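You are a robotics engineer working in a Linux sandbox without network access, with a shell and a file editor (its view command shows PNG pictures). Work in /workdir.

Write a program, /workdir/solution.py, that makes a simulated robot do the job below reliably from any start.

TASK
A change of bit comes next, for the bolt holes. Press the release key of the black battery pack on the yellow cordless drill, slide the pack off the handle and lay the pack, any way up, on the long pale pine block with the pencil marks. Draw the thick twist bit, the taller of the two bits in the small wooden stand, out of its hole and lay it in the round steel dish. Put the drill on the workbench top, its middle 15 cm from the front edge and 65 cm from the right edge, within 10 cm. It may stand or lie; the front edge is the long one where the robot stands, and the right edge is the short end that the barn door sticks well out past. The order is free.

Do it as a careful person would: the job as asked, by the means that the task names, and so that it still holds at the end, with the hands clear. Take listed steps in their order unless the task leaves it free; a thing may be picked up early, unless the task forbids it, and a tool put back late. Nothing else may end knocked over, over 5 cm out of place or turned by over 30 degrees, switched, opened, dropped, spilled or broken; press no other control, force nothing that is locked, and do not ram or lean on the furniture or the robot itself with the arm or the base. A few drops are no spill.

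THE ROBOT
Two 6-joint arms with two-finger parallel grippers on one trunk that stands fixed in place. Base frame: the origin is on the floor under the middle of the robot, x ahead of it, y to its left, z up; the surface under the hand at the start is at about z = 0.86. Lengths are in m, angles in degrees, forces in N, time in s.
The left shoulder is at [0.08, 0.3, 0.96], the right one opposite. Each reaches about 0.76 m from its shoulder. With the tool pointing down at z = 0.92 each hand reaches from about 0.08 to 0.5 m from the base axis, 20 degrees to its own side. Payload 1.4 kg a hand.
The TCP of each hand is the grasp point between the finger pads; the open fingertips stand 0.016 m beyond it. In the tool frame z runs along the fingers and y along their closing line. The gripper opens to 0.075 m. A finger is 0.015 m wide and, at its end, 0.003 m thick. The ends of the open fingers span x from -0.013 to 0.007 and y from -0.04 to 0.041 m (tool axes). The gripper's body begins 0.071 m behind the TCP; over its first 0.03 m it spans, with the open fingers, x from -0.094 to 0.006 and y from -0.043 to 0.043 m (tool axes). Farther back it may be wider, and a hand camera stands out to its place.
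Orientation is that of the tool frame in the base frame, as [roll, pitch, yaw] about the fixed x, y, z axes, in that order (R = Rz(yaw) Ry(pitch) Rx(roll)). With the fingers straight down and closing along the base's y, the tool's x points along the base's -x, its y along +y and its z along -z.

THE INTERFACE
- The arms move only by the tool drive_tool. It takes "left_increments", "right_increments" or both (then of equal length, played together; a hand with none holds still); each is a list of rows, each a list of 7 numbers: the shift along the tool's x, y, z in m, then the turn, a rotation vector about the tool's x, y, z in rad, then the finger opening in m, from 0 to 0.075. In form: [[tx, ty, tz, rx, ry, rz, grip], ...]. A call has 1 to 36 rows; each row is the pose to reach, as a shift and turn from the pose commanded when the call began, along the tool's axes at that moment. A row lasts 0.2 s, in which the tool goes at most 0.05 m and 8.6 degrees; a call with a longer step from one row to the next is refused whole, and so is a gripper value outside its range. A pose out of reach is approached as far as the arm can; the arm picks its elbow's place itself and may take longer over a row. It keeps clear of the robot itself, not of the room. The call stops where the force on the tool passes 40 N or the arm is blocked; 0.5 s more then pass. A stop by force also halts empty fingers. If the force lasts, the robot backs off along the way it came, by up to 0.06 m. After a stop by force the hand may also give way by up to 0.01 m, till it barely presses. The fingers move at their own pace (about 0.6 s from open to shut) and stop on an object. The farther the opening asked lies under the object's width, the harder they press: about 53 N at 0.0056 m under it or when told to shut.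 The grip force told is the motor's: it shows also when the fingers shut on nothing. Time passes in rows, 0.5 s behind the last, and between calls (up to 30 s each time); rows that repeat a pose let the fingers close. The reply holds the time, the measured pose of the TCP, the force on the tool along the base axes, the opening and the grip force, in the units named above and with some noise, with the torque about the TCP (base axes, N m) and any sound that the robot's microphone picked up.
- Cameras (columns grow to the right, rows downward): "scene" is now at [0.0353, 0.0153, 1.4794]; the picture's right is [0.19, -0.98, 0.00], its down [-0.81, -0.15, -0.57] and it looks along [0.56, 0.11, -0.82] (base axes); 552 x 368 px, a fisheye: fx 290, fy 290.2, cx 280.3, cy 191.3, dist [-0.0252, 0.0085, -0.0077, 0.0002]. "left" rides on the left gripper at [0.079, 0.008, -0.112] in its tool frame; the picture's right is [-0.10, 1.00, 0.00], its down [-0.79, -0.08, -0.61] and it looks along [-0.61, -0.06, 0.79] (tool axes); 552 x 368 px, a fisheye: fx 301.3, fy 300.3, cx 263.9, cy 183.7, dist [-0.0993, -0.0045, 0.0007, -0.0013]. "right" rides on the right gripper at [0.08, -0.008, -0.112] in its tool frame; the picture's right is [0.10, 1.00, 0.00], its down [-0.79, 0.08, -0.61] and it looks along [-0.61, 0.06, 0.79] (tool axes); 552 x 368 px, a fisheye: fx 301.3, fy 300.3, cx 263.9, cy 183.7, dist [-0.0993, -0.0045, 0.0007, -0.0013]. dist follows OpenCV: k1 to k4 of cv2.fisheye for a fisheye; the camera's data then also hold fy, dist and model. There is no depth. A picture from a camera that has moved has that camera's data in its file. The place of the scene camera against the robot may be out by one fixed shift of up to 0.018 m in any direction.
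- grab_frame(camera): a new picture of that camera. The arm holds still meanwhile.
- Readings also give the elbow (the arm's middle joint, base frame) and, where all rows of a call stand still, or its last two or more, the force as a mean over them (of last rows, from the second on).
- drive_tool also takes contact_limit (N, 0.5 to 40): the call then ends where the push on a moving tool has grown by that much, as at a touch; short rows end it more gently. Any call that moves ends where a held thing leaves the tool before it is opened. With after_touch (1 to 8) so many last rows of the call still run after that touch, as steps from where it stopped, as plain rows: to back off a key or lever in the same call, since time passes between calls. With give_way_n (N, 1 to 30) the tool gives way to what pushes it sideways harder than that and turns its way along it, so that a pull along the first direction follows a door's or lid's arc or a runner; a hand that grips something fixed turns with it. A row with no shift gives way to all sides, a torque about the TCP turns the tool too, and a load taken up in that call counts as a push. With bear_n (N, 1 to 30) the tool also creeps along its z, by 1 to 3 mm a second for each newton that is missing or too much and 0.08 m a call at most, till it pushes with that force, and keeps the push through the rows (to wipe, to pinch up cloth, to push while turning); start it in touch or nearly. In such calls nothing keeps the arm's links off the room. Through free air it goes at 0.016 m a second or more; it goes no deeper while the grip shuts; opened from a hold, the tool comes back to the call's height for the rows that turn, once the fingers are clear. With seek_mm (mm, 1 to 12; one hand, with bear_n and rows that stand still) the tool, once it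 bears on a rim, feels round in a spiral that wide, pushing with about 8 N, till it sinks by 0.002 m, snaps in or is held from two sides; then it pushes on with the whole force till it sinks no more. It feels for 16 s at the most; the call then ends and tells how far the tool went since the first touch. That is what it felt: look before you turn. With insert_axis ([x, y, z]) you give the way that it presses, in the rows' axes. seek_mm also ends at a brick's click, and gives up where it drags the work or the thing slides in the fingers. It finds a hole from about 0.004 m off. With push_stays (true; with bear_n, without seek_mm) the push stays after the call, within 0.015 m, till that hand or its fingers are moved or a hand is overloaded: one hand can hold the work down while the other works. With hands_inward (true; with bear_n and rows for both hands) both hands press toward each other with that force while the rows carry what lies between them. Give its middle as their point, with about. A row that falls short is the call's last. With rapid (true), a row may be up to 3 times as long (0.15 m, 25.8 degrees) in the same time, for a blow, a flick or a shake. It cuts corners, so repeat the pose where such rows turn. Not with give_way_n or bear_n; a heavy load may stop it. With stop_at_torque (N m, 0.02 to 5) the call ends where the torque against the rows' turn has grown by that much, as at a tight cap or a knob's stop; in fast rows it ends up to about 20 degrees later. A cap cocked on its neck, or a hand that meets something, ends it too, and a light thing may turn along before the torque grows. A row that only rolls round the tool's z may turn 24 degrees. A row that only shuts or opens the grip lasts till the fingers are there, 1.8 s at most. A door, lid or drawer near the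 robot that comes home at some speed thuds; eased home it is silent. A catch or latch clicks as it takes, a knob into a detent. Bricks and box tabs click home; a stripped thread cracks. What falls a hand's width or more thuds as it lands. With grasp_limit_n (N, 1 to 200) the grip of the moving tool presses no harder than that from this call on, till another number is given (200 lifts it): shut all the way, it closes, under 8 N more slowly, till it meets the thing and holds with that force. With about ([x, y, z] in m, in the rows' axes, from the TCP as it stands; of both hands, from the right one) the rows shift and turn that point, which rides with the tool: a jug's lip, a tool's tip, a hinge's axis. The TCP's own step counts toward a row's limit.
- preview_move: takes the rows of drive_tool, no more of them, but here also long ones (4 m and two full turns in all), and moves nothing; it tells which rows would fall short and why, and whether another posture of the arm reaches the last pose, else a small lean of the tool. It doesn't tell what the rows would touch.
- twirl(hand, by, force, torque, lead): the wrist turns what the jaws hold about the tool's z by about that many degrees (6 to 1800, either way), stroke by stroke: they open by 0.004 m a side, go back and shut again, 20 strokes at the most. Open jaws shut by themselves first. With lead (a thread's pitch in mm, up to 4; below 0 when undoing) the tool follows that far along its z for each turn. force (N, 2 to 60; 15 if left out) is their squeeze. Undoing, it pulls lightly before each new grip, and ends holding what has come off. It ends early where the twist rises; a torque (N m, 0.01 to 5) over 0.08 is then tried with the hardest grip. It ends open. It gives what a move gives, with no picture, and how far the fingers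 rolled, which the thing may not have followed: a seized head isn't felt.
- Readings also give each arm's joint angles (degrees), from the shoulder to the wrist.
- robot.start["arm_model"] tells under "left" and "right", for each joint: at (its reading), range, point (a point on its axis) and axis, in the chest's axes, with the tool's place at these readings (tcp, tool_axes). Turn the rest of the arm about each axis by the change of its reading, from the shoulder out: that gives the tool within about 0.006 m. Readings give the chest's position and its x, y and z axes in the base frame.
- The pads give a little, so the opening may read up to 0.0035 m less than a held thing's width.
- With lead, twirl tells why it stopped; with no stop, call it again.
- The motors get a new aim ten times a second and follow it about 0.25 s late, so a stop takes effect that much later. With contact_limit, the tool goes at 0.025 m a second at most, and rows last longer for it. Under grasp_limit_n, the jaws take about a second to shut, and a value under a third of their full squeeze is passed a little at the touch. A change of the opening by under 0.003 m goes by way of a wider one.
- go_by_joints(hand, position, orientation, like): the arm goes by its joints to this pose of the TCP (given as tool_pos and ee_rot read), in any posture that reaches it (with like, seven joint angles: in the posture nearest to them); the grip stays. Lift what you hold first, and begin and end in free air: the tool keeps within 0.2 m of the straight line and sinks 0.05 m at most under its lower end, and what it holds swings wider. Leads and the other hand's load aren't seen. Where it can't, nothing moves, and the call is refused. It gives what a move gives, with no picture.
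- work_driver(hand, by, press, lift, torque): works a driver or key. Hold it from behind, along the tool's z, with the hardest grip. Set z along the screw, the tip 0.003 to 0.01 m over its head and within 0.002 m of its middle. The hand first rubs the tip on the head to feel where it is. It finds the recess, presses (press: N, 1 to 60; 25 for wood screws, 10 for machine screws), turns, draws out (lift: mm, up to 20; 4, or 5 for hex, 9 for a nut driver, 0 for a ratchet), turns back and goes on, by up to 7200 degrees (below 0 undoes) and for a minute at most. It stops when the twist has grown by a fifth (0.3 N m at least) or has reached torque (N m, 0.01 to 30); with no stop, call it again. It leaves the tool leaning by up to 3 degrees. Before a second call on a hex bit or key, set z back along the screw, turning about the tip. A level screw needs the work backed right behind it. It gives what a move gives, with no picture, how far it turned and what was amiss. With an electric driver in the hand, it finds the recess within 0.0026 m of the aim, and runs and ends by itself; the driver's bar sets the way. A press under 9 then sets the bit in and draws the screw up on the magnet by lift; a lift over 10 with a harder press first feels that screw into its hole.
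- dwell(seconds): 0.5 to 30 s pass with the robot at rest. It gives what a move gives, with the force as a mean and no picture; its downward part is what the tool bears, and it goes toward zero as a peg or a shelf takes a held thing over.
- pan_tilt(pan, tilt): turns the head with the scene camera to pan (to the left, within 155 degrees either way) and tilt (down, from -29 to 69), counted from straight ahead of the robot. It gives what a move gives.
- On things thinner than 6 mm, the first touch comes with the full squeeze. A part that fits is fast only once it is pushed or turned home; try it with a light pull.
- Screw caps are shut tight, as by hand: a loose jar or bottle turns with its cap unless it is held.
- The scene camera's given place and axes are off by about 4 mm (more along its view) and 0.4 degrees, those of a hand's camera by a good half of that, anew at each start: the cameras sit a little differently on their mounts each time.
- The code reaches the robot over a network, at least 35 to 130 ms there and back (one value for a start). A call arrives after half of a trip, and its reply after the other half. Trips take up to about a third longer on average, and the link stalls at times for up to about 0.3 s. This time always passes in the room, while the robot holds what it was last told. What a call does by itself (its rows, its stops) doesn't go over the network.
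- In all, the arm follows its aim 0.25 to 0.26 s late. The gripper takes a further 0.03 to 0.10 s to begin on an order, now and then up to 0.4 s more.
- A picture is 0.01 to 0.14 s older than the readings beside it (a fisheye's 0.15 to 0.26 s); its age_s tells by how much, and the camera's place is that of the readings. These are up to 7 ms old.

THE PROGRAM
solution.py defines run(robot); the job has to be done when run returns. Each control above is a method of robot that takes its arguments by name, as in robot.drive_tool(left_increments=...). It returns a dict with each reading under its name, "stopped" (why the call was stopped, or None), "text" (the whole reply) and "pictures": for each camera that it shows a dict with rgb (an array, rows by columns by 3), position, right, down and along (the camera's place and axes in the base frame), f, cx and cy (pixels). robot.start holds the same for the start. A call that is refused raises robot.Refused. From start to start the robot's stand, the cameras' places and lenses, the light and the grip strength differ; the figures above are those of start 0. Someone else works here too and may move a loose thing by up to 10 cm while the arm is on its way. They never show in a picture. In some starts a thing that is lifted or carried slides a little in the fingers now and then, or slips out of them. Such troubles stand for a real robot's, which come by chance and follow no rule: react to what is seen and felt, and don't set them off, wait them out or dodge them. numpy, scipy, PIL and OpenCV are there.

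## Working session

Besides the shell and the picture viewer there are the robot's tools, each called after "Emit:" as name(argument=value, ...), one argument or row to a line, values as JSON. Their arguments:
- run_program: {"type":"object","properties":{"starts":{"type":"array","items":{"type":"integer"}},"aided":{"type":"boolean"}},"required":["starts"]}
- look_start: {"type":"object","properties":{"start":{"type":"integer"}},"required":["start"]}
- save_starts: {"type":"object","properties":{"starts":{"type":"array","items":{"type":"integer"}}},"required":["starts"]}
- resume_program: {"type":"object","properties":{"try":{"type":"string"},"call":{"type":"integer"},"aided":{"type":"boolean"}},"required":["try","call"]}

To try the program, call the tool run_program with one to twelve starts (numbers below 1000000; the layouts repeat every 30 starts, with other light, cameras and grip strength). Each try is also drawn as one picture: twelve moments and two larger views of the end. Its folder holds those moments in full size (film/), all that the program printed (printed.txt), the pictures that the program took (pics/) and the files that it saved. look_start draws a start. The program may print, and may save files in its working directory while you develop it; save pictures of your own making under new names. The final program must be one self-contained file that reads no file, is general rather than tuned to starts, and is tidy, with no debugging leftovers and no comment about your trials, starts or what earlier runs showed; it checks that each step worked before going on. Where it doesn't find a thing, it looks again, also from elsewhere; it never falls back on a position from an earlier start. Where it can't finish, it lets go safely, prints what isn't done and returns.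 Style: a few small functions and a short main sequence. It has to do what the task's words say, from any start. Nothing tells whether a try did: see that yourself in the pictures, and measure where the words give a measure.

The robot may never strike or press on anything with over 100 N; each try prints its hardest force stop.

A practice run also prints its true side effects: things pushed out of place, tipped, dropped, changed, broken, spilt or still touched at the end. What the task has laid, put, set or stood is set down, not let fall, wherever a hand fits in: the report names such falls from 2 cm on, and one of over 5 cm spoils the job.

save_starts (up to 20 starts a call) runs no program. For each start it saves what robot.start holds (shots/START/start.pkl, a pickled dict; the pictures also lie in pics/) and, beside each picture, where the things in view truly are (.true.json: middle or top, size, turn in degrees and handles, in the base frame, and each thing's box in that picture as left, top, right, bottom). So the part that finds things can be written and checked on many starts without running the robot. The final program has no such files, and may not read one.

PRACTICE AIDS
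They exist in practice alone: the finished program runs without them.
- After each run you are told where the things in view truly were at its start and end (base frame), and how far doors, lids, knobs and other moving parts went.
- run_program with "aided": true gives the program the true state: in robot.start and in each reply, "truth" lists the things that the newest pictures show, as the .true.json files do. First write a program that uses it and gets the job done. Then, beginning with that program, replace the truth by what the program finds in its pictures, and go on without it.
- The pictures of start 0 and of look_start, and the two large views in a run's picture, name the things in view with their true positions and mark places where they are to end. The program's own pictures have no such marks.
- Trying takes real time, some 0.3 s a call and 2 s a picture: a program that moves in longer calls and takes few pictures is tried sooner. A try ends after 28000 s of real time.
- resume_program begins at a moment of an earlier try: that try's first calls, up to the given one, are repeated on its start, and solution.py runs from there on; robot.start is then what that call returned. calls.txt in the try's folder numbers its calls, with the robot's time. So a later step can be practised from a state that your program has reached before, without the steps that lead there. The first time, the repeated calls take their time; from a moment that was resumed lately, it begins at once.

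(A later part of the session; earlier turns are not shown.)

View /workdir/pics/m.png

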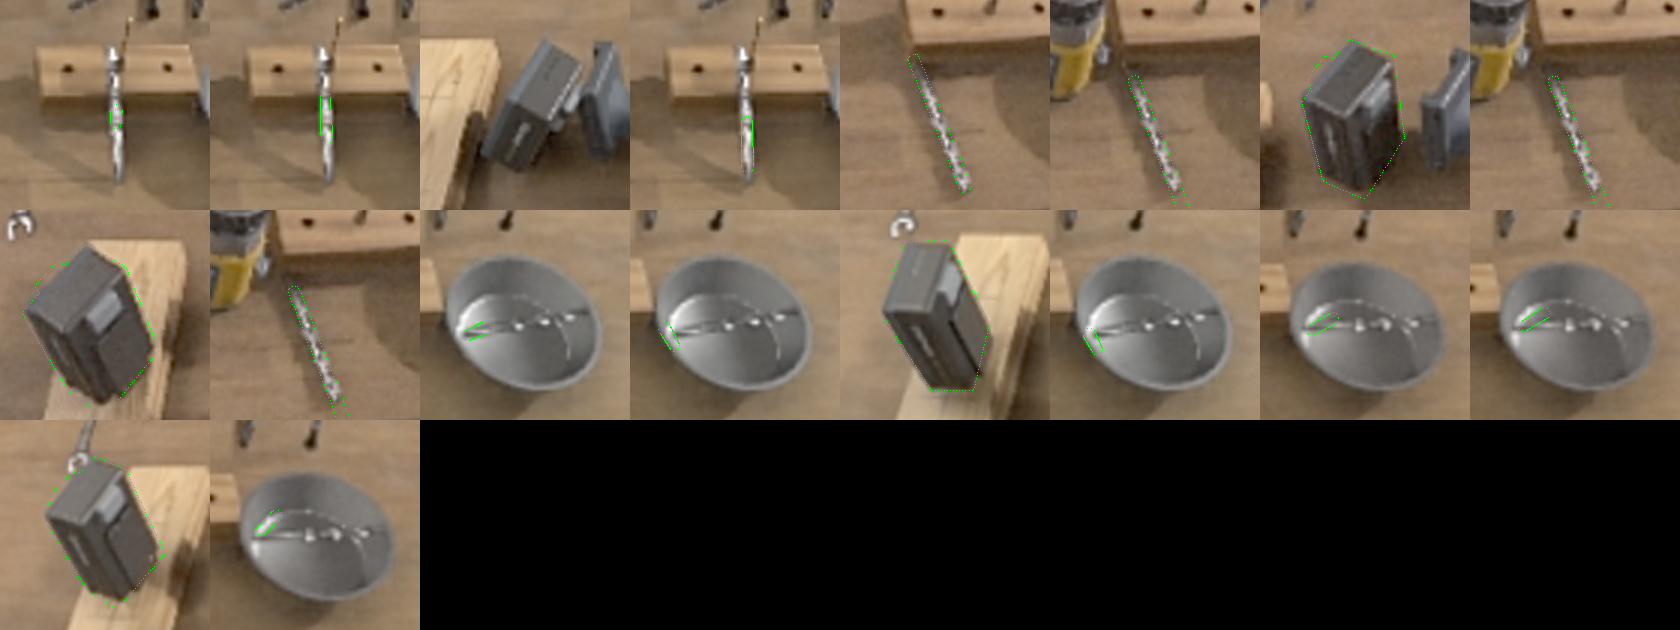

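```bash
cd /workdir; ls -la . src dev runs | head -150; wc -l src/*
```

```text
.:
total 100
drwxr-xr-x  8 agent agent  4096 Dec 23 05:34 .
drwxr-xr-x 22 root  root   4096 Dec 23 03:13 ..
drwxr-xr-x  3 agent agent  4096 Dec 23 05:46 dev
drwxr-xr-x  2 agent agent  4096 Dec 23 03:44 pics
drwxr-xr-x 27 agent agent  4096 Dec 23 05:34 runs
drwxr-xr-x 32 agent agent  4096 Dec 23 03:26 shots
-rw-r--r--  1 agent agent 61461 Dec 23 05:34 solution.py
drwxr-xr-x  2 agent agent  4096 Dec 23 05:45 src
drwxr-xr-x  3 agent agent  4096 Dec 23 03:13 start0

dev:
total 6764
drwxr-xr-x 3 agent agent    4096 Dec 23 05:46 .
drwxr-xr-x 8 agent agent    4096 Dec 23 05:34 ..
-rw-r--r-- 1 agent agent    4357 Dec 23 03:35 base0.py
-rw-r--r-- 1 agent agent    6762 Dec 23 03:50 cal7.pkl
-rw-r--r-- 1 agent agent 6708757 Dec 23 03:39 cams4.pkl
-rw-r--r-- 1 agent agent    1486 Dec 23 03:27 e1.py
-rw-r--r-- 1 agent agent     671 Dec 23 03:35 e2.py
-rw-r--r-- 1 agent agent    1297 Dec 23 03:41 e3.py
-rw-r--r-- 1 agent agent    3013 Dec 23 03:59 f_task_v1.py
-rw-r--r-- 1 agent agent    6414 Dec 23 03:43 fit0.py
-rw-r--r-- 1 agent agent     958 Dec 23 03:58 j1.py
-rw-r--r-- 1 agent agent     827 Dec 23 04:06 j2.py
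-rw-r--r-- 1 agent agent     538 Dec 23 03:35 k1.py
-rw-r--r-- 1 agent agent    1338 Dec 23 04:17 k2.py
-rw-r--r-- 1 agent agent    2227 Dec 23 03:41 kin1.py
-rw-r--r-- 1 agent agent    1534 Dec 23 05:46 load.py
-rwxr-xr-x 1 agent agent     494 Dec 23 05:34 mk.sh
-rw-r--r-- 1 agent agent    1003 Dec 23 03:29 mont.py
-rw-r--r-- 1 agent agent     613 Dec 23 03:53 nm.py
-rw-r--r-- 1 agent agent     951 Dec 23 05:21 scenes.py
-rw-r--r-- 1 agent agent     850 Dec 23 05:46 sights.py
drwxr-xr-x 2 agent agent    4096 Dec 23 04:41 src_014
-rw-r--r-- 1 agent agent     735 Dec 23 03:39 t1.py
-rw-r--r-- 1 agent agent     429 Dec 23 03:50 t10.py
-rw-r--r-- 1 agent agent    2503 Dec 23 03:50 t11.py
-rw-r--r-- 1 agent agent     758 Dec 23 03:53 t12.py
-rw-r--r-- 1 agent agent     757 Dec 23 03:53 t13.py
-rw-r--r-- 1 agent agent     691 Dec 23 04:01 t14.py
-rw-r--r-- 1 agent agent     613 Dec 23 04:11 t15.py
-rw-r--r-- 1 agent agent     890 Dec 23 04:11 t16.py
-rw-r--r-- 1 agent agent    1281 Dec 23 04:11 t17.py
-rw-r--r-- 1 agent agent     738 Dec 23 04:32 t18.py
-rw-r--r-- 1 agent agent    1299 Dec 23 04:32 t19.py
-rw-r--r-- 1 agent agent     812 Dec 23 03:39 t2.py
-rw-r--r-- 1 agent agent    2174 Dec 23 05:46 t20.py
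-rw-r--r-- 1 agent agent    1255 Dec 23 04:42 t21.py
-rw-r--r-- 1 agent agent     729 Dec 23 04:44 t22.py
-rw-r--r-- 1 agent agent     677 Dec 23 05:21 t23.py
-rw-r--r-- 1 agent agent     863 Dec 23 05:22 t24.py
-rw-r--r-- 1 agent agent    1020 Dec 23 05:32 t25.py
-rw-r--r-- 1 agent agent    1343 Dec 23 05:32 t26.py
-rw-r--r-- 1 agent agent     705 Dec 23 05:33 t27.py
-rw-r--r-- 1 agent agent     522 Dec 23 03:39 t3.py
-rw-r--r-- 1 agent agent     928 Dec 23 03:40 t4.py
-rw-r--r-- 1 agent agent    1372 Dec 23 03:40 t5.py
-rw-r--r-- 1 agent agent    1036 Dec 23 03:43 t6.py
-rw-r--r-- 1 agent agent     723 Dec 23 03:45 t7.py
-rw-r--r-- 1 agent agent     990 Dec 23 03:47 t8.py
-rw-r--r-- 1 agent agent     658 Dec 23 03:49 t9.py
-rwxr-xr-x 1 agent agent     307 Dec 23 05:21 tr.sh
-rw-r--r-- 1 agent agent    1273 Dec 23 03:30 vis0.py

runs:
total 108
drwxr-xr-x 27 agent agent 4096 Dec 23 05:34 .
drwxr-xr-x  8 agent agent 4096 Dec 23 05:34 ..
drwxr-xr-x  3 agent agent 4096 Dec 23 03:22 002_start1
drwxr-xr-x  4 agent agent 4096 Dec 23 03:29 004_start5
drwxr-xr-x  4 agent agent 4096 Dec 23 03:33 005_start5
drwxr-xr-x  4 agent agent 4096 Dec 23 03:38 006_start5
drwxr-xr-x  4 agent agent 4096 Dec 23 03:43 007_start0
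drwxr-xr-x  4 agent agent 4096 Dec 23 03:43 007_start1
drwxr-xr-x  4 agent agent 4096 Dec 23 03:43 007_start2
drwxr-xr-x  4 agent agent 4096 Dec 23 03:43 007_start8
drwxr-xr-x  4 agent agent 4096 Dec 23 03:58 008_start0
drwxr-xr-x  4 agent agent 4096 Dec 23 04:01 009_start0
drwxr-xr-x  4 agent agent 4096 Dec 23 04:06 010_start0
drwxr-xr-x  4 agent agent 4096 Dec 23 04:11 011_start0
drwxr-xr-x  4 agent agent 4096 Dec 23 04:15 012_start0
drwxr-xr-x  4 agent agent 4096 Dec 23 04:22 013_start0
drwxr-xr-x  4 agent agent 4096 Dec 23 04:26 014_start0
drwxr-xr-x  4 agent agent 4096 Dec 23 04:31 014_start8
drwxr-xr-x  4 agent agent 4096 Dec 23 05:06 015_start1
drwxr-xr-x  4 agent agent 4096 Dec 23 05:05 015_start3
drwxr-xr-x  4 agent agent 4096 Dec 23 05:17 016_start1
drwxr-xr-x  4 agent agent 4096 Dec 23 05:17 016_start2
drwxr-xr-x  4 agent agent 4096 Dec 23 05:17 016_start3
drwxr-xr-x  4 agent agent 4096 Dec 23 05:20 016_start4
drwxr-xr-x  4 agent agent 4096 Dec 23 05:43 017_start2
drwxr-xr-x  4 agent agent 4096 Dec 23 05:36 017_start4
drwxr-xr-x  4 agent agent 4096 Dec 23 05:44 017_start5

src:
total 88
drwxr-xr-x 2 agent agent  4096 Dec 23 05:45 .
drwxr-xr-x 8 agent agent  4096 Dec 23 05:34 ..
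-rw-r--r-- 1 agent agent  1978 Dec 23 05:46 a_geom.py
-rw-r--r-- 1 agent agent 10163 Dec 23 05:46 b_shapes.py
-rw-r--r-- 1 agent agent 15718 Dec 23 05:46 c_vision.py
-rw-r--r-- 1 agent agent 10497 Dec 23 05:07 d_arm.py
-rw-r--r-- 1 agent agent  9402 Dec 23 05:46 e_shop.py
-rw-r--r-- 1 agent agent 13154 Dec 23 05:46 f_task.py
-rw-r--r-- 1 agent agent  4513 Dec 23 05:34 z_dev.py
   75 src/a_geom.py
  196 src/b_shapes.py
  276 src/c_vision.py
  213 src/d_arm.py
  174 src/e_shop.py
  301 src/f_task.py
   68 src/z_dev.py
 1303 total
```

```bash
cd /workdir; cat src/a_geom.py src/b_shapes.py
```

```text
"""Takes the pack off the cordless drill, lays the thick bit in the dish and puts the drill in its place.

Things are found by fitting simple solid models to the edges in the pictures: the scene camera tells
where they are, and the hand's camera tells where the hand truly is against them. The arms are soft,
so loads and pushes are made by aiming beyond the pose that is wanted.
"""
import functools
import itertools
import operator

import cv2
import numpy as np
from scipy.spatial import ConvexHull
from scipy.spatial.transform import Rotation

BENCH_Z = 0.86
X, Y, Z = np.eye(3)
norm, inv = np.linalg.norm, np.linalg.inv
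score_of = operator.itemgetter(0)
rng = np.random.default_rng(0)


class Trouble(Exception):
    """A step did not work out; it may be tried again after a new look."""


# ---------------------------------------------------------------- poses (4 x 4 matrices)

def unit(v):
    return v / (norm(v, axis=-1, keepdims=True) + 1e-12)


def shift(offset):
    pose = np.eye(4)
    pose[:3, 3] = offset
    return pose


def spin(vector):
    pose = np.eye(4)
    pose[:3, :3] = cv2.Rodrigues(np.asarray(vector, float))[0]
    return pose


def turn(axis, degrees):
    return spin(axis * np.radians(degrees))


def backed(pose, by):
    return pose @ shift(-by * Z)


def place(pose, points):
    return np.asarray(points) @ pose[:3, :3].T + pose[:3, 3]


def nudge(pose, step):
    """The pose shifted by step[:3] and turned about its own origin by step[3:], in base axes."""
    moved = spin(step[3:]) @ pose
    moved[:3, 3] = pose[:3, 3] + step[:3]
    return moved


def step_between(start, end):
    rotation = Rotation.from_matrix(end[:3, :3] @ start[:3, :3].T)
    return np.r_[end[:3, 3] - start[:3, 3], rotation.as_rotvec()]


def distance(start, end):
    return norm(end[:3, 3] - start[:3, 3])


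def slant(pose):
    """The angle between the upright and the nearest of the pose's axes."""
    return np.arccos(min(np.abs(pose[2, :3]).max(), 1))
# ---------------------------------------------------------------- shapes of the things

COLOURS = ("yellow", "dark", "steel", "wood", "pale", "shade", "new", "any")


class Solid:
    """A convex piece of one colour; one that lies inside a vessel shows only through the vessel's mouth."""

    def __init__(self, corners, colour, mouth=None):
        self.corners, self.colour, self.mouth = np.array(corners, float), colour, mouth
        self.middle = self.corners.mean(0)
        hull = ConvexHull(self.corners)
        self.faces = hull.equations
        self.planes = np.unique(self.faces.round(5), axis=0)
        self.edges = np.array([(ends[k - 1], ends[k - 2], face, others[k])
                               for face, (ends, others) in enumerate(zip(hull.simplices, hull.neighbors))
                               for k in range(3) if others[k] > face])

    def rim(self, eye, spacing):
        """Points on the outline as seen from eye, and their outward normals."""
        facing = self.faces @ np.r_[eye, 1] > 0
        edges = self.edges[facing[self.edges[:, 2]] != facing[self.edges[:, 3]]]
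        starts = self.corners[edges[:, 0]]
        runs = self.corners[edges[:, 1]] - starts
        lengths = norm(runs, axis=1)
        marks = np.arange(spacing / 2, lengths.sum() - 1e-9, spacing)
        which = np.searchsorted(lengths.cumsum(), marks)
        points = starts[which] + unit(runs[which]) * (lengths.cumsum()[which] - marks)[:, None]
        normals = unit(np.cross(runs[which], points - eye))
        return points, normals * np.sign(((points - self.middle) * normals).sum(1))[:, None]

    def entry(self, eye, points):
        """Where the sight lines enter, as a share of the way to their points (inf for a miss)."""
        slopes = (points - eye) @ self.planes[:, :3].T + 1e-12
        shares = -(self.planes @ np.r_[eye, 1]) / slopes
        enter = np.where(slopes < 0, shares, -np.inf).max(1)
        leave = np.where(slopes > 0, shares, np.inf).min(1)
        return np.where((enter < leave) & (leave > 0), enter, np.inf)

    def gap(self, points):
        return (points @ self.planes[:, :3].T + self.planes[:, 3]).max(-1)


def box(xs, ys, zs, colour, bevel=0.0):
    corners = np.array(list(itertools.product(xs, ys, zs)))
    inward = bevel * np.sign(corners.mean(0) - corners)
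    return Solid(np.unique(np.vstack([corners + inward * (1 - axis) for axis in (X, Y, Z)]), axis=0), colour)


RING = [(np.cos(a), np.sin(a)) for a in np.arange(20) * np.pi / 10]


def turned(profile, colour, y=0.0, mouth=None):
    """A round piece about an upright axis; the profile lists (height, radius)."""
    return Solid([(r * c, y + r * s, z) for z, r in profile for c, s in RING], colour, mouth)


def oval_bar(stations):
    """A bar along y; each station is (y, z, half width, half height)."""
    return Solid([(a * c, y, z + b * s) for y, z, a, b in stations for c, s in RING], "dark")


# In the drill's frame y runs from the head to the pack and z toward the chuck,
# which is also the way that the pack slides off.
HEAD_Y = -0.072
DRILL_MIDDLE = np.array([0, 0, 0.058])
HANDLE = np.array([(-0.038, 0.046, 0.016, 0.023), (-0.01, 0.045, 0.018, 0.024),
                   (0.055, 0.031, 0.019, 0.025), (0.087, 0.03, 0.018, 0.024)])
DRILL = [
    turned([(0.017, 0.03), (0.092, 0.031)], "yellow", HEAD_Y),                 # motor
    turned([(0, 0.023), (0.008, 0.029), (0.017, 0.03)], "dark", HEAD_Y),       # end cap
    turned([(0.092, 0.029), (0.12, 0.026)], "steel", HEAD_Y),                  # gearbox
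    turned([(0.12, 0.026), (0.144, 0.025)], "dark", HEAD_Y),                   # collar
    turned([(0.15, 0.021), (0.187, 0.021), (0.204, 0.013)], "dark", HEAD_Y),   # chuck
    turned([(0.204, 0.005), (0.245, 0.005)], "steel", HEAD_Y),                 # bit in the chuck
    turned([(0.244, 0.0175), (0.259, 0.0175)], "steel", HEAD_Y),
    box((-0.014, 0.014), (-0.047, -0.027), (0.068, 0.096), "yellow", 0.003),   # lamp
    box((-0.007, 0.007), (-0.027, -0.002), (0.06, 0.084), "dark"),             # trigger
    *(oval_bar(HANDLE[k:k + 2]) for k in range(len(HANDLE) - 1)),
    box((-0.035, 0.035), (0.085, 0.106), (0.003, 0.097), "dark", 0.003),       # foot
]
PACK = [
    box((-0.037, 0.037), (-0.022, 0.022), (-0.0565, 0.0565), "dark", 0.002),
    box((-0.013, 0.013), (-0.03, -0.021), (0.0375, 0.0545), "dark"),           # release key
]
PACK_SEAT = shift([0, 0.127, 0.0655])
SEATED_PACK = [Solid(place(PACK_SEAT, solid.corners), "dark") for solid in PACK]
BLOCK_HEIGHT = 0.038
BLOCK = [box((-0.135, 0.135), (-0.0445, 0.0445), (0, BLOCK_HEIGHT), "pale")]
BIT = [turned([(-0.065, 0.0048), (0.065, 0.0048)], "new")]
BIT_SEAT = shift([0, 0.048, 0.073])
STAND = [
    box((-0.03, 0.03), (-0.075, 0.075), (0.033, 0.034), "pale"),
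    box((-0.03, 0.03), (-0.075, 0.075), (0, 0.033), "wood"),
    turned([(0.034, 0.002), (0.103, 0.002)], "steel"),                         # the thin bit
    turned([(0.034, 0.006), (0.0345, 0.006)], "shade", -0.048),                # the empty hole
]
SEATED_BIT = [turned([(0.034, 0.0048), (0.138, 0.0048)], "steel", BIT_SEAT[1, 3])]
DISH_MOUTH = turned([(0.04, 0.0705), (0.0405, 0.0705)], "steel")
DISH = [
    DISH_MOUTH,
    turned([(0.002, 0.0545), (0.003, 0.0545)], "steel", mouth=DISH_MOUTH),     # floor
    turned([(0.039, 0.075), (0.04, 0.075)], "any"),                            # rim
    turned([(0, 0.056), (0.039, 0.072)], "shade"),
]
# The bench's origin is the front right corner of its top.
BENCH = [box((0, 0.6), (0, 1.9), (-0.001, 0), "wood"), box((0, 0.6), (0, 1.9), (-0.06, -0.001), "shade")]


FINGER = np.array([(0.009, 0, 0.015), (0.009, 0.003, 0.015), (-0.007, 0, 0.018), (-0.007, 0.003, 0.018),
                   (0.01, 0, -0.07), (0.008, 0.025, -0.07), (0.008, 0.025, -0.056),
                   (-0.08, 0, -0.07), (-0.08, 0.02, -0.07)])


def hand_hulls(opening):
    """The corners of the two fingers and of the gripper's body, in the tool frame."""
    body = np.array(list(itertools.product((-0.097, 0.008), (-0.048, 0.048), (-0.11, -0.062))))
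    return [(FINGER + Y * opening / 2) * [1, side, 1] for side in (1, -1)] + [body]


FINGER_BALLS = np.array([(0.003, 0.002, 0.012, 0.004), (-0.008, 0.002, 0.012, 0.004), (0.002, 0.004, -0.003, 0.005),
                         (-0.014, 0.004, -0.003, 0.005), (0.002, 0.005, -0.018, 0.006), (-0.027, 0.005, -0.018, 0.006),
                         (0, 0.009, -0.035, 0.009), (-0.038, 0.009, -0.035, 0.009), (-0.004, 0.013, -0.058, 0.013),
                         (-0.03, 0.012, -0.058, 0.012), (-0.06, 0.011, -0.06, 0.011), (-0.087, 0.011, -0.066, 0.011)])
BODY_BALLS = np.array([(x, y, -0.072, 0.011) for x in (-0.002, -0.03, -0.06, -0.087) for y in (-0.036, -0.012, 0.012, 0.036)]
                      + [(-0.044, 0, -0.11, 0.035), (-0.044, 0, -0.165, 0.04)]
                      + [(0.083, 0, -0.118, 0.018), (0.05, 0, -0.125, 0.008), (0.02, 0, -0.125, 0.008)])


def hand_balls(opening):
    """Balls (x, y, z, radius) in the tool frame that fill the fingers, the gripper's body and its camera."""
    finger = FINGER_BALLS + [0, opening / 2, 0, 0]
    return np.vstack([finger, finger * [1, -1, 1, 1], BODY_BALLS])


def outline(solids, eye, spacing):
    """The visible borders of a shape: points, outward normals, and the number of each one's solid."""
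    found = []
    for number, solid in enumerate(solids):
        points, normals = solid.rim(eye, spacing)
        seen = np.ones(len(points), bool)
        for other in solids:
            if solid.mouth is not None:
                seen = np.isfinite(solid.mouth.entry(eye, points))
            elif other.colour != solid.colour:
                seen &= other.entry(eye, points - 0.0003 * normals) > 1 - 0.001 / norm(solid.middle - eye)
            elif other is not solid and other.mouth is None:
                seen &= np.isinf(other.entry(eye, points + 0.0015 * normals))
        found.append((points[seen], normals[seen], np.full(seen.sum(), number)))
    return [np.concatenate(column) for column in zip(*found)]


class Thing:
    """A shape with its pose, the turns about the upright that look different, and the ways in which it can rest."""

    def __init__(self, name, solids, yaws=(0,), rests=(np.eye(4),)):
        self.name, self.solids, self.yaws, self.rests, self.pose = name, solids, yaws, rests, None

    def corners(self, pose):
        return place(pose, np.vstack([solid.corners for solid in self.solids]))

    def resting(self, rest, spot):
        """The pose in which the thing, turned as rest, stands with its first solid over the spot."""
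        return shift(spot - np.r_[place(rest, self.solids[0].middle)[:2], self.corners(rest)[:, 2].min()]) @ rest

    def gap(self, points):
        """About how far these points of the room are from the thing."""
        local = place(inv(self.pose), points)
        return np.min([solid.gap(local) for solid in self.solids], axis=0)

    def is_under(self, points):
        """Whether these points lie over the thing's first solid, by 1 cm or more."""
        first = self.solids[0]
        sides = ConvexHull(place(self.pose, first.corners)[:, :2]).equations
        return (points[..., :2] @ sides[:, :2].T + sides[:, 2]).max(-1) < -0.01

    def borders(self, pose, eye):
        """Outline points and normals in the base frame, some six pixels apart."""
        local = place(inv(pose), eye)
        points, normals, _ = outline(self.solids, local, 0.02 * norm(local - self.solids[0].middle))
        return place(pose, points), normals @ pose[:3, :3].T


class Part(Thing):
    """A thing that is seated in a host at first, and is to end in or on its home, at the given level."""

    def __init__(self, name, solids, yaws, rests, host, showing, home, level):
        super().__init__(name, solids, yaws, rests)
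        self.host, self.home, self.level = host, home, level
        self.bare_host, self.showing = host.solids, Thing(name, showing)
        self.handled = self.laid = False
        self.set_seated(True)

    def set_seated(self, seated):
        self.seated = seated
        self.host.solids = self.bare_host + (self.showing.solids if seated else [])
```

```bash
cd /workdir; cat src/c_vision.py
```

```text
# ---------------------------------------------------------------- pictures

FIXED = np.zeros(6)                                  # a play is the spread of the nudges that a pose may need
ON_BENCH = np.array([0.004, 0.004, 0, 0, 0, 0.03])
HAND_PLAY = np.array([0.01, 0.01, 0.01, 0.045, 0.045, 0.045])
LOOSE_PLAY = np.array([0.008, 0.008, 0.008, 0.12, 0.12, 0.12])
NO_EVIDENCE = 0.27                                   # the support that speaks neither for nor against an outline


class View:
    """One picture with its camera, prepared for matching outlines."""

    DIRECTIONS = 12

    def __init__(self, picture, play=FIXED, earlier=None):
        self.picture, self.play, self.earlier, self.maps = picture, play, earlier, {}
        self.camera = shift(picture["position"])
        self.camera[:3, :3] = np.column_stack([picture["right"], picture["down"], picture["along"]])
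        self.tones = cv2.GaussianBlur(np.log(picture["rgb"].astype(np.float32) + 20), (0, 0), 0.9)
        across, down = cv2.Sobel(self.tones, -1, 1, 0), cv2.Sobel(self.tones, -1, 0, 1)
        slopes = np.dstack([(across ** 2 - down ** 2).sum(2), 2 * (across * down).sum(2)])
        self.slopes = cv2.GaussianBlur(slopes, (0, 0), 0.6)
        self.grain = np.median(norm(self.slopes, axis=2))
        rows, columns = np.indices(self.tones.shape[:2])
        self.hidden = (np.hypot(columns - picture["cx"], rows - picture["cy"]) > 0.95 * picture["f"]).astype(np.uint8)
        self.hidden[[0, 1, -2, -1]] = self.hidden[:, [0, 1, -2, -1]] = 1

    def project(self, points, camera=None):
        """The pixels of points, through the fisheye lens."""
        local = place(inv(self.camera if camera is None else camera), points).astype(np.float32)
        aside = np.hypot(local[..., 0], local[..., 1]) + 1e-9
        angle = np.arctan2(aside, local[..., 2])
        lens = self.picture
        radius = angle * np.polyval(np.float32([*lens["dist"][::-1], 1]), np.minimum(angle, 1.4) ** 2)
        scale, centre = np.float32([lens["f"], lens["fy"]]), np.float32([lens["cx"], lens["cy"]])
        return local[..., :2] * (radius / aside)[..., None] * scale + centre

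    def index(self, pixels):
        height, width = self.hidden.shape
        return (np.clip(pixels[..., 1] + 0.5, 0, height - 1).astype(int),
                np.clip(pixels[..., 0] + 0.5, 0, width - 1).astype(int))

    def hide(self, corners):
        """Leaves out what a convex body with these corners covers."""
        pixels = self.project((corners[:, None] + corners[None]).reshape(-1, 3) / 2)
        hull = cv2.convexHull(pixels.round().astype(np.int32))
        cv2.fillConvexPoly(self.hidden, hull, 1)
        cv2.polylines(self.hidden, [hull], True, 1, 9)

    def hide_balls(self, balls):
        """Leaves out what these balls cover, with some room to spare."""
        ranges = norm(balls[:, :3] - self.camera[:3, 3], axis=1)
        radii = self.picture["f"] * np.arcsin(np.minimum((1.2 * balls[:, 3] + 0.006) / ranges, 1))
        for pixel, radius in zip(self.project(balls[:, :3]), radii):
            cv2.circle(self.hidden, (int(pixel[0]), int(pixel[1])), int(radius), 1, -1)

    def facing(self, points, normals, camera=None):
        """The angles in the picture of an outline's normals."""
        way = self.project(points + 0.002 * normals, camera) - self.project(points, camera)
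        return np.arctan2(way[..., 1], way[..., 0])

    def contrast(self, slopes, angle):
        """How strong an edge is, in units of the grain, counting only one that faces this angle."""
        size = norm(slopes, axis=-1) + 1e-9
        agreement = (slopes[..., 0] * np.cos(2 * angle) + slopes[..., 1] * np.sin(2 * angle)) / size
        return np.sqrt(size / self.grain), np.maximum(agreement, 0) ** 3

    def edge_maps(self, reach):
        """For each direction, how near (0 to 1) each pixel is to an edge, out to reach pixels."""
        disc = cv2.getStructuringElement(cv2.MORPH_ELLIPSE, (reach + 1, reach + 1))
        for k in range(self.DIRECTIONS):
            size, agreement = self.contrast(self.slopes, k * np.pi / self.DIRECTIONS)
            near = cv2.GaussianBlur(cv2.dilate(np.float32(agreement * size / (size + 5)), disc), (0, 0), 0.5 * reach)
            yield np.where(self.hidden, near.mean(), near)

    def match(self, points, angles, reach):
        """The mean nearness to edges for each of many placings of one outline."""
        if reach not in self.maps:
            self.maps[reach] = np.array(list(self.edge_maps(reach)))
        direction = np.round(angles * self.DIRECTIONS / np.pi).astype(int) % self.DIRECTIONS
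        return self.maps[reach][(direction, *self.index(self.project(points)))].mean(-1)

    def nearest_edges(self, camera, points, normals, reach):
        """For outline points: how many pixels outward the likeliest edge lies, and how sure (0 to 1) it is."""
        steps = np.linspace(-3 * reach, 3 * reach, int(max(6 * reach, 20)) + 1)
        pixel = norm(points - camera[:3, 3], axis=1, keepdims=True) / self.picture["f"]
        lines = self.project(points[:, None] + (normals * pixel)[:, None] * steps[:, None], camera)
        slopes = cv2.remap(self.slopes, lines, None, cv2.INTER_CUBIC)
        size, agreement = self.contrast(slopes, self.facing(points, normals, camera)[:, None])
        peak = (size >= np.roll(size, 1, 1)) & (size > np.roll(size, -1, 1)) & (self.hidden[self.index(lines)] == 0)
        weight = peak * agreement * size ** 2 / (size ** 2 + 9) * np.exp(-0.5 * (steps / reach) ** 2)
        return steps[weight.argmax(1)], weight.max(1)

    def in_sight(self, thing, pose, camera):
        points, normals = thing.borders(pose, camera[:3, 3])
        seen = self.hidden[self.index(self.project(points, camera))] == 0
        return points[seen], normals[seen]

    def support(self, thing, pose, camera):
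        """The share of the thing's outline that the picture confirms."""
        points, normals = thing.borders(pose, camera[:3, 3])
        hidden = self.hidden[self.index(self.project(points, camera))]
        return np.where(hidden, NO_EVIDENCE, self.nearest_edges(camera, points, normals, 2)[1]).mean()

    def colours(self):
        """How well (0 to 1) each pixel suits each of COLOURS, judged against the bench's own colour."""
        index = self.index(self.project(grid((0.25, 0.9), (-0.6, 0.6), BENCH_Z)))
        tones = self.tones[index][self.hidden[index] == 0]
        warmth = tones[:, 0] - tones[:, 2]
        relative = self.tones - np.median(tones[warmth >= np.median(warmth)], axis=0)
        bright, warm = relative.mean(2), relative[..., 0] - relative[..., 2]
        nearby = cv2.medianBlur(np.uint8(np.clip(100 + 100 * bright, 0, 255)), 51) / 100 - 1
        grey = ramp(warm, -0.15, -0.35)
        suits = {"yellow": ramp(warm, 0.05, 0.3), "dark": grey * ramp(bright, -0.1, -0.4), "steel": grey, "wood": 1 - grey,
                 "pale": (1 - grey) * ramp(bright - nearby, 0, 0.25), "shade": ramp(bright, 0.1, -0.2),
                 "new": grey if self.earlier is None else self.new_steel(), "any": 0.8}
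        return np.array([np.where(self.hidden, 0.3, suits[colour]) for colour in COLOURS])

    def new_steel(self):
        """Where wood has turned grey since the earlier picture, or something grey has changed."""
        spots, former = grid((0.2, 1), (-0.8, 0.7), BENCH_Z, 0.0015), self.tones.copy()
        former[self.index(self.project(spots))] = self.earlier.tones[self.earlier.index(self.earlier.project(spots))]
        warmth, change = former[..., 0] - former[..., 2], self.tones - former
        was_grey = warmth < np.quantile(warmth, 0.85) - 0.25
        return np.where(was_grey, ramp(np.abs(change.mean(2)), 0.08, 0.2), ramp(change[..., 2] - change[..., 0], 0.08, 0.2))

    def tint(self, inner, colours, camera=None):
        return self.colours[(colours, *self.index(self.project(inner, camera)))].mean(-1)

    def likeness(self, thing, pose, camera):
        """How well the thing's outline and its colours suit the picture."""
        return self.support(thing, pose, camera) + 0.5 * self.tint(*sketch(self, thing, pose)[2:], camera)


def ramp(values, none, full):
    return np.clip((values - none) / (full - none), 0, 1)


def pixel_rates(view, camera, points, normals, pivot):
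    """How many pixels outward outline points go for each part of a nudge about the pivot."""
    scale = view.picture["f"] / norm(points - camera[:3, 3], axis=1, keepdims=True)
    return np.hstack([normals, np.cross(points - pivot[:3, 3], normals)]) * scale


def align(view, mount, guesses, reaches, start=0):
    """Fits the camera and things to the picture's edges, looking less and less far (reaches, in pixels) for them.

    The camera rides on the pose mount, which may be off by the view's play; guesses lists (thing, pose, play).
    Gives the mount's nudge, the camera and the things' poses.
    """
    spreads = np.concatenate([view.play] + [guess[2] for guess in guesses])
    steps = np.zeros((len(guesses) + 1, 6))
    steps[0] = start
    for reach in (*reaches, None):
        true_mount = nudge(mount, steps[0])
        camera = true_mount @ inv(mount) @ view.camera
        poses = [nudge(guess[1], step) for guess, step in zip(guesses, steps[1:])]
        if reach is None:
            return steps[0], camera, poses
        matrix, pull = np.eye(len(spreads)), -steps.ravel() / np.maximum(spreads, 1e-9)
        for k, (guess, pose) in enumerate(zip(guesses, poses), 1):
            points, normals = view.in_sight(guess[0], pose, camera)
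            if len(points):
                offsets, weights = view.nearest_edges(camera, points, normals, reach)
                rates = np.zeros((len(points), len(spreads)))
                rates[:, :6] = -pixel_rates(view, camera, points, normals, true_mount)
                rates[:, 6 * k:6 * k + 6] = pixel_rates(view, camera, points, normals, pose)
                weighted = (rates * spreads).T * weights / reach ** 2
                matrix += weighted @ (rates * spreads)
                pull += weighted @ offsets
        steps += (np.linalg.solve(matrix, pull) * spreads).reshape(-1, 6)


def evolve(rate, play):
    """Searches widely for the nudge that rate(nudges, reach) scores highest."""
    tries = rng.normal(size=(3000, 6))
    for reach in [10] * 6 + [4] * 6:
        scores = rate(tries * play, reach) - 0.001 * (tries ** 2).sum(1)
        fittest = tries[np.argsort(-scores)[:70]]
        a, b, c = fittest[rng.integers(len(fittest), size=(3, 400))]
        tries = np.vstack([fittest, a + rng.uniform(0.1, 0.7, (400, 1)) * (b - c)])
    return fittest[0] * play


def nudged(points, pivot, steps):
    """The points after each of many nudges about the pivot."""
    return (points - pivot[:3, 3]) @ Rotation.from_rotvec(-steps[:, 3:]).as_matrix() + pivot[:3, 3] + steps[:, None, :3]


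def rough_nudge(view, mount, things):
    """About the nudge of the camera's mount that lays the things' outlines on edges."""
    borders = [thing.borders(thing.pose, view.camera[:3, 3]) for thing in things]
    points, normals = (np.vstack(column) for column in zip(*borders))
    angles = view.facing(points, normals)
    return -evolve(lambda steps, reach: view.match(nudged(points, mount, steps), angles, reach), view.play)


def refit(near, far, thing, play):
    """The pose near its known one at which the thing best suits a picture from near and one from afar."""
    def rate(view, drawing, steps, reach):
        points, normals, inner, colours = drawing
        return (view.match(nudged(points, thing.pose, steps), view.facing(points, normals), reach)
                + 0.5 * view.tint(nudged(inner, thing.pose, steps), colours))

    close, distant = sketch(near, thing, thing.pose), sketch(far, thing, thing.pose)
    return nudge(thing.pose, evolve(lambda steps, reach: rate(near, close, steps, reach) + 0.5 * rate(far, distant, steps, 3), play))


def sketch(view, thing, pose):
    """A coarse outline in the base frame: points, normals, a point inside each, and the colour that is due there."""
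    eye = place(inv(pose), view.camera[:3, 3])
    points, normals, numbers = outline(thing.solids, eye, 0.06 * np.ptp(thing.corners(np.eye(4)), axis=0).max())
    inner = 0.7 * points + 0.3 * np.array([solid.middle for solid in thing.solids])[numbers]
    colours = np.array([COLOURS.index(solid.colour) for solid in thing.solids])[numbers]
    return place(pose, points), normals @ pose[:3, :3].T, place(pose, inner), colours


def best_placing(view, thing, rest, spots, reach):
    """The score and pose of the thing, turned as rest, on the spot where it fits best."""
    pose = thing.resting(rest, spots.mean(0))
    points, normals, inner, colours = sketch(view, thing, pose)
    moves = (spots - spots.mean(0))[:, None]
    scores = view.match(points + moves, view.facing(points, normals), reach) + 0.5 * view.tint(inner + moves, colours)
    return scores.max(), shift(moves[scores.argmax(), 0]) @ pose


def search(view, thing, rest, spots, yaws):
    """The likeness and pose of the thing where it fits best on the spots, resting as rest."""
    away, first = norm(spots.mean(0) - view.camera[:3, 3]), thing.solids[0]
    reach = int(np.clip(1.5 / away, 2, 8))
    likely = cv2.dilate(cv2.blur(view.colours[COLOURS.index(first.colour)], (3, 3)), np.ones((7, 7))) > 0.28
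    spots = spots[likely[view.index(view.project(spots + place(thing.resting(rest, 0 * Z), first.middle)))]]
    patches = np.floor(spots / [0.3 * away, 0.3 * away, 0.01]) @ [1e4, 1e2, 1]
    rough = [best_placing(view, thing, turn(Z, yaw) @ rest, spots[patches == patch], reach)
             for patch in np.unique(patches) for yaw in yaws]
    found = [(0.0, None)]
    for _, pose in sorted(rough, key=score_of, reverse=True)[:6]:
        _, camera, (pose,) = align(view, view.camera, [(thing, pose, 5 * ON_BENCH)], np.geomspace(reach + 1, 1.3, reach + 3))
        found.append((view.likeness(thing, pose, camera), pose))
    return max(found, key=score_of)


def search_nearby(view, thing):
    rest = shift(-thing.pose[:3, 3]) @ thing.pose
    spots = grid((-0.12, 0.125), (-0.12, 0.125), 0)
    spots = spots[norm(spots, axis=1) < 0.125] + thing.pose[:3, 3] - thing.resting(rest, 0 * Z)[:3, 3]
    return search(view, thing, rest, spots, range(-40, 41, 10) if len(thing.yaws) > 1 else [0])


def find(view, thing, spots):
    """Sets the thing's pose from the scene picture, looking first near its last place; tells whether it was found."""
    found = [(0.5, None)] + ([] if thing.pose is None else [search_nearby(view, thing)])
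    for rest in thing.rests:
        if max(found, key=score_of)[0] < 0.7:
            likeness, pose = search(view, thing, rest, spots, thing.yaws)
            if pose is not None and view.support(thing, pose, view.camera) > NO_EVIDENCE:
                found.append((likeness - 0.1 * (rest is not thing.rests[0]), pose))
    thing.pose = max(found, key=score_of)[1]
    note("find", thing, view, view.camera, max(found, key=score_of)[0])  # dev
    return thing.pose is not None


def track(view, thing):
    """Follows the thing if it fits clearly better at another place nearby; tells whether it did."""
    likeness, pose = search_nearby(view, thing)
    note("track", thing, view, view.camera, view.likeness(thing, thing.pose, view.camera), likeness, 0 if pose is None else distance(pose, thing.pose))  # dev
    if likeness > max(view.likeness(thing, thing.pose, view.camera) + 0.12, 0.55):
        thing.pose = pose
    return thing.pose is pose


def grid(xs, ys, z, spacing=0.01):
    return np.stack(np.meshgrid(np.arange(*xs, spacing), np.arange(*ys, spacing), z), -1).reshape(-1, 3)
```

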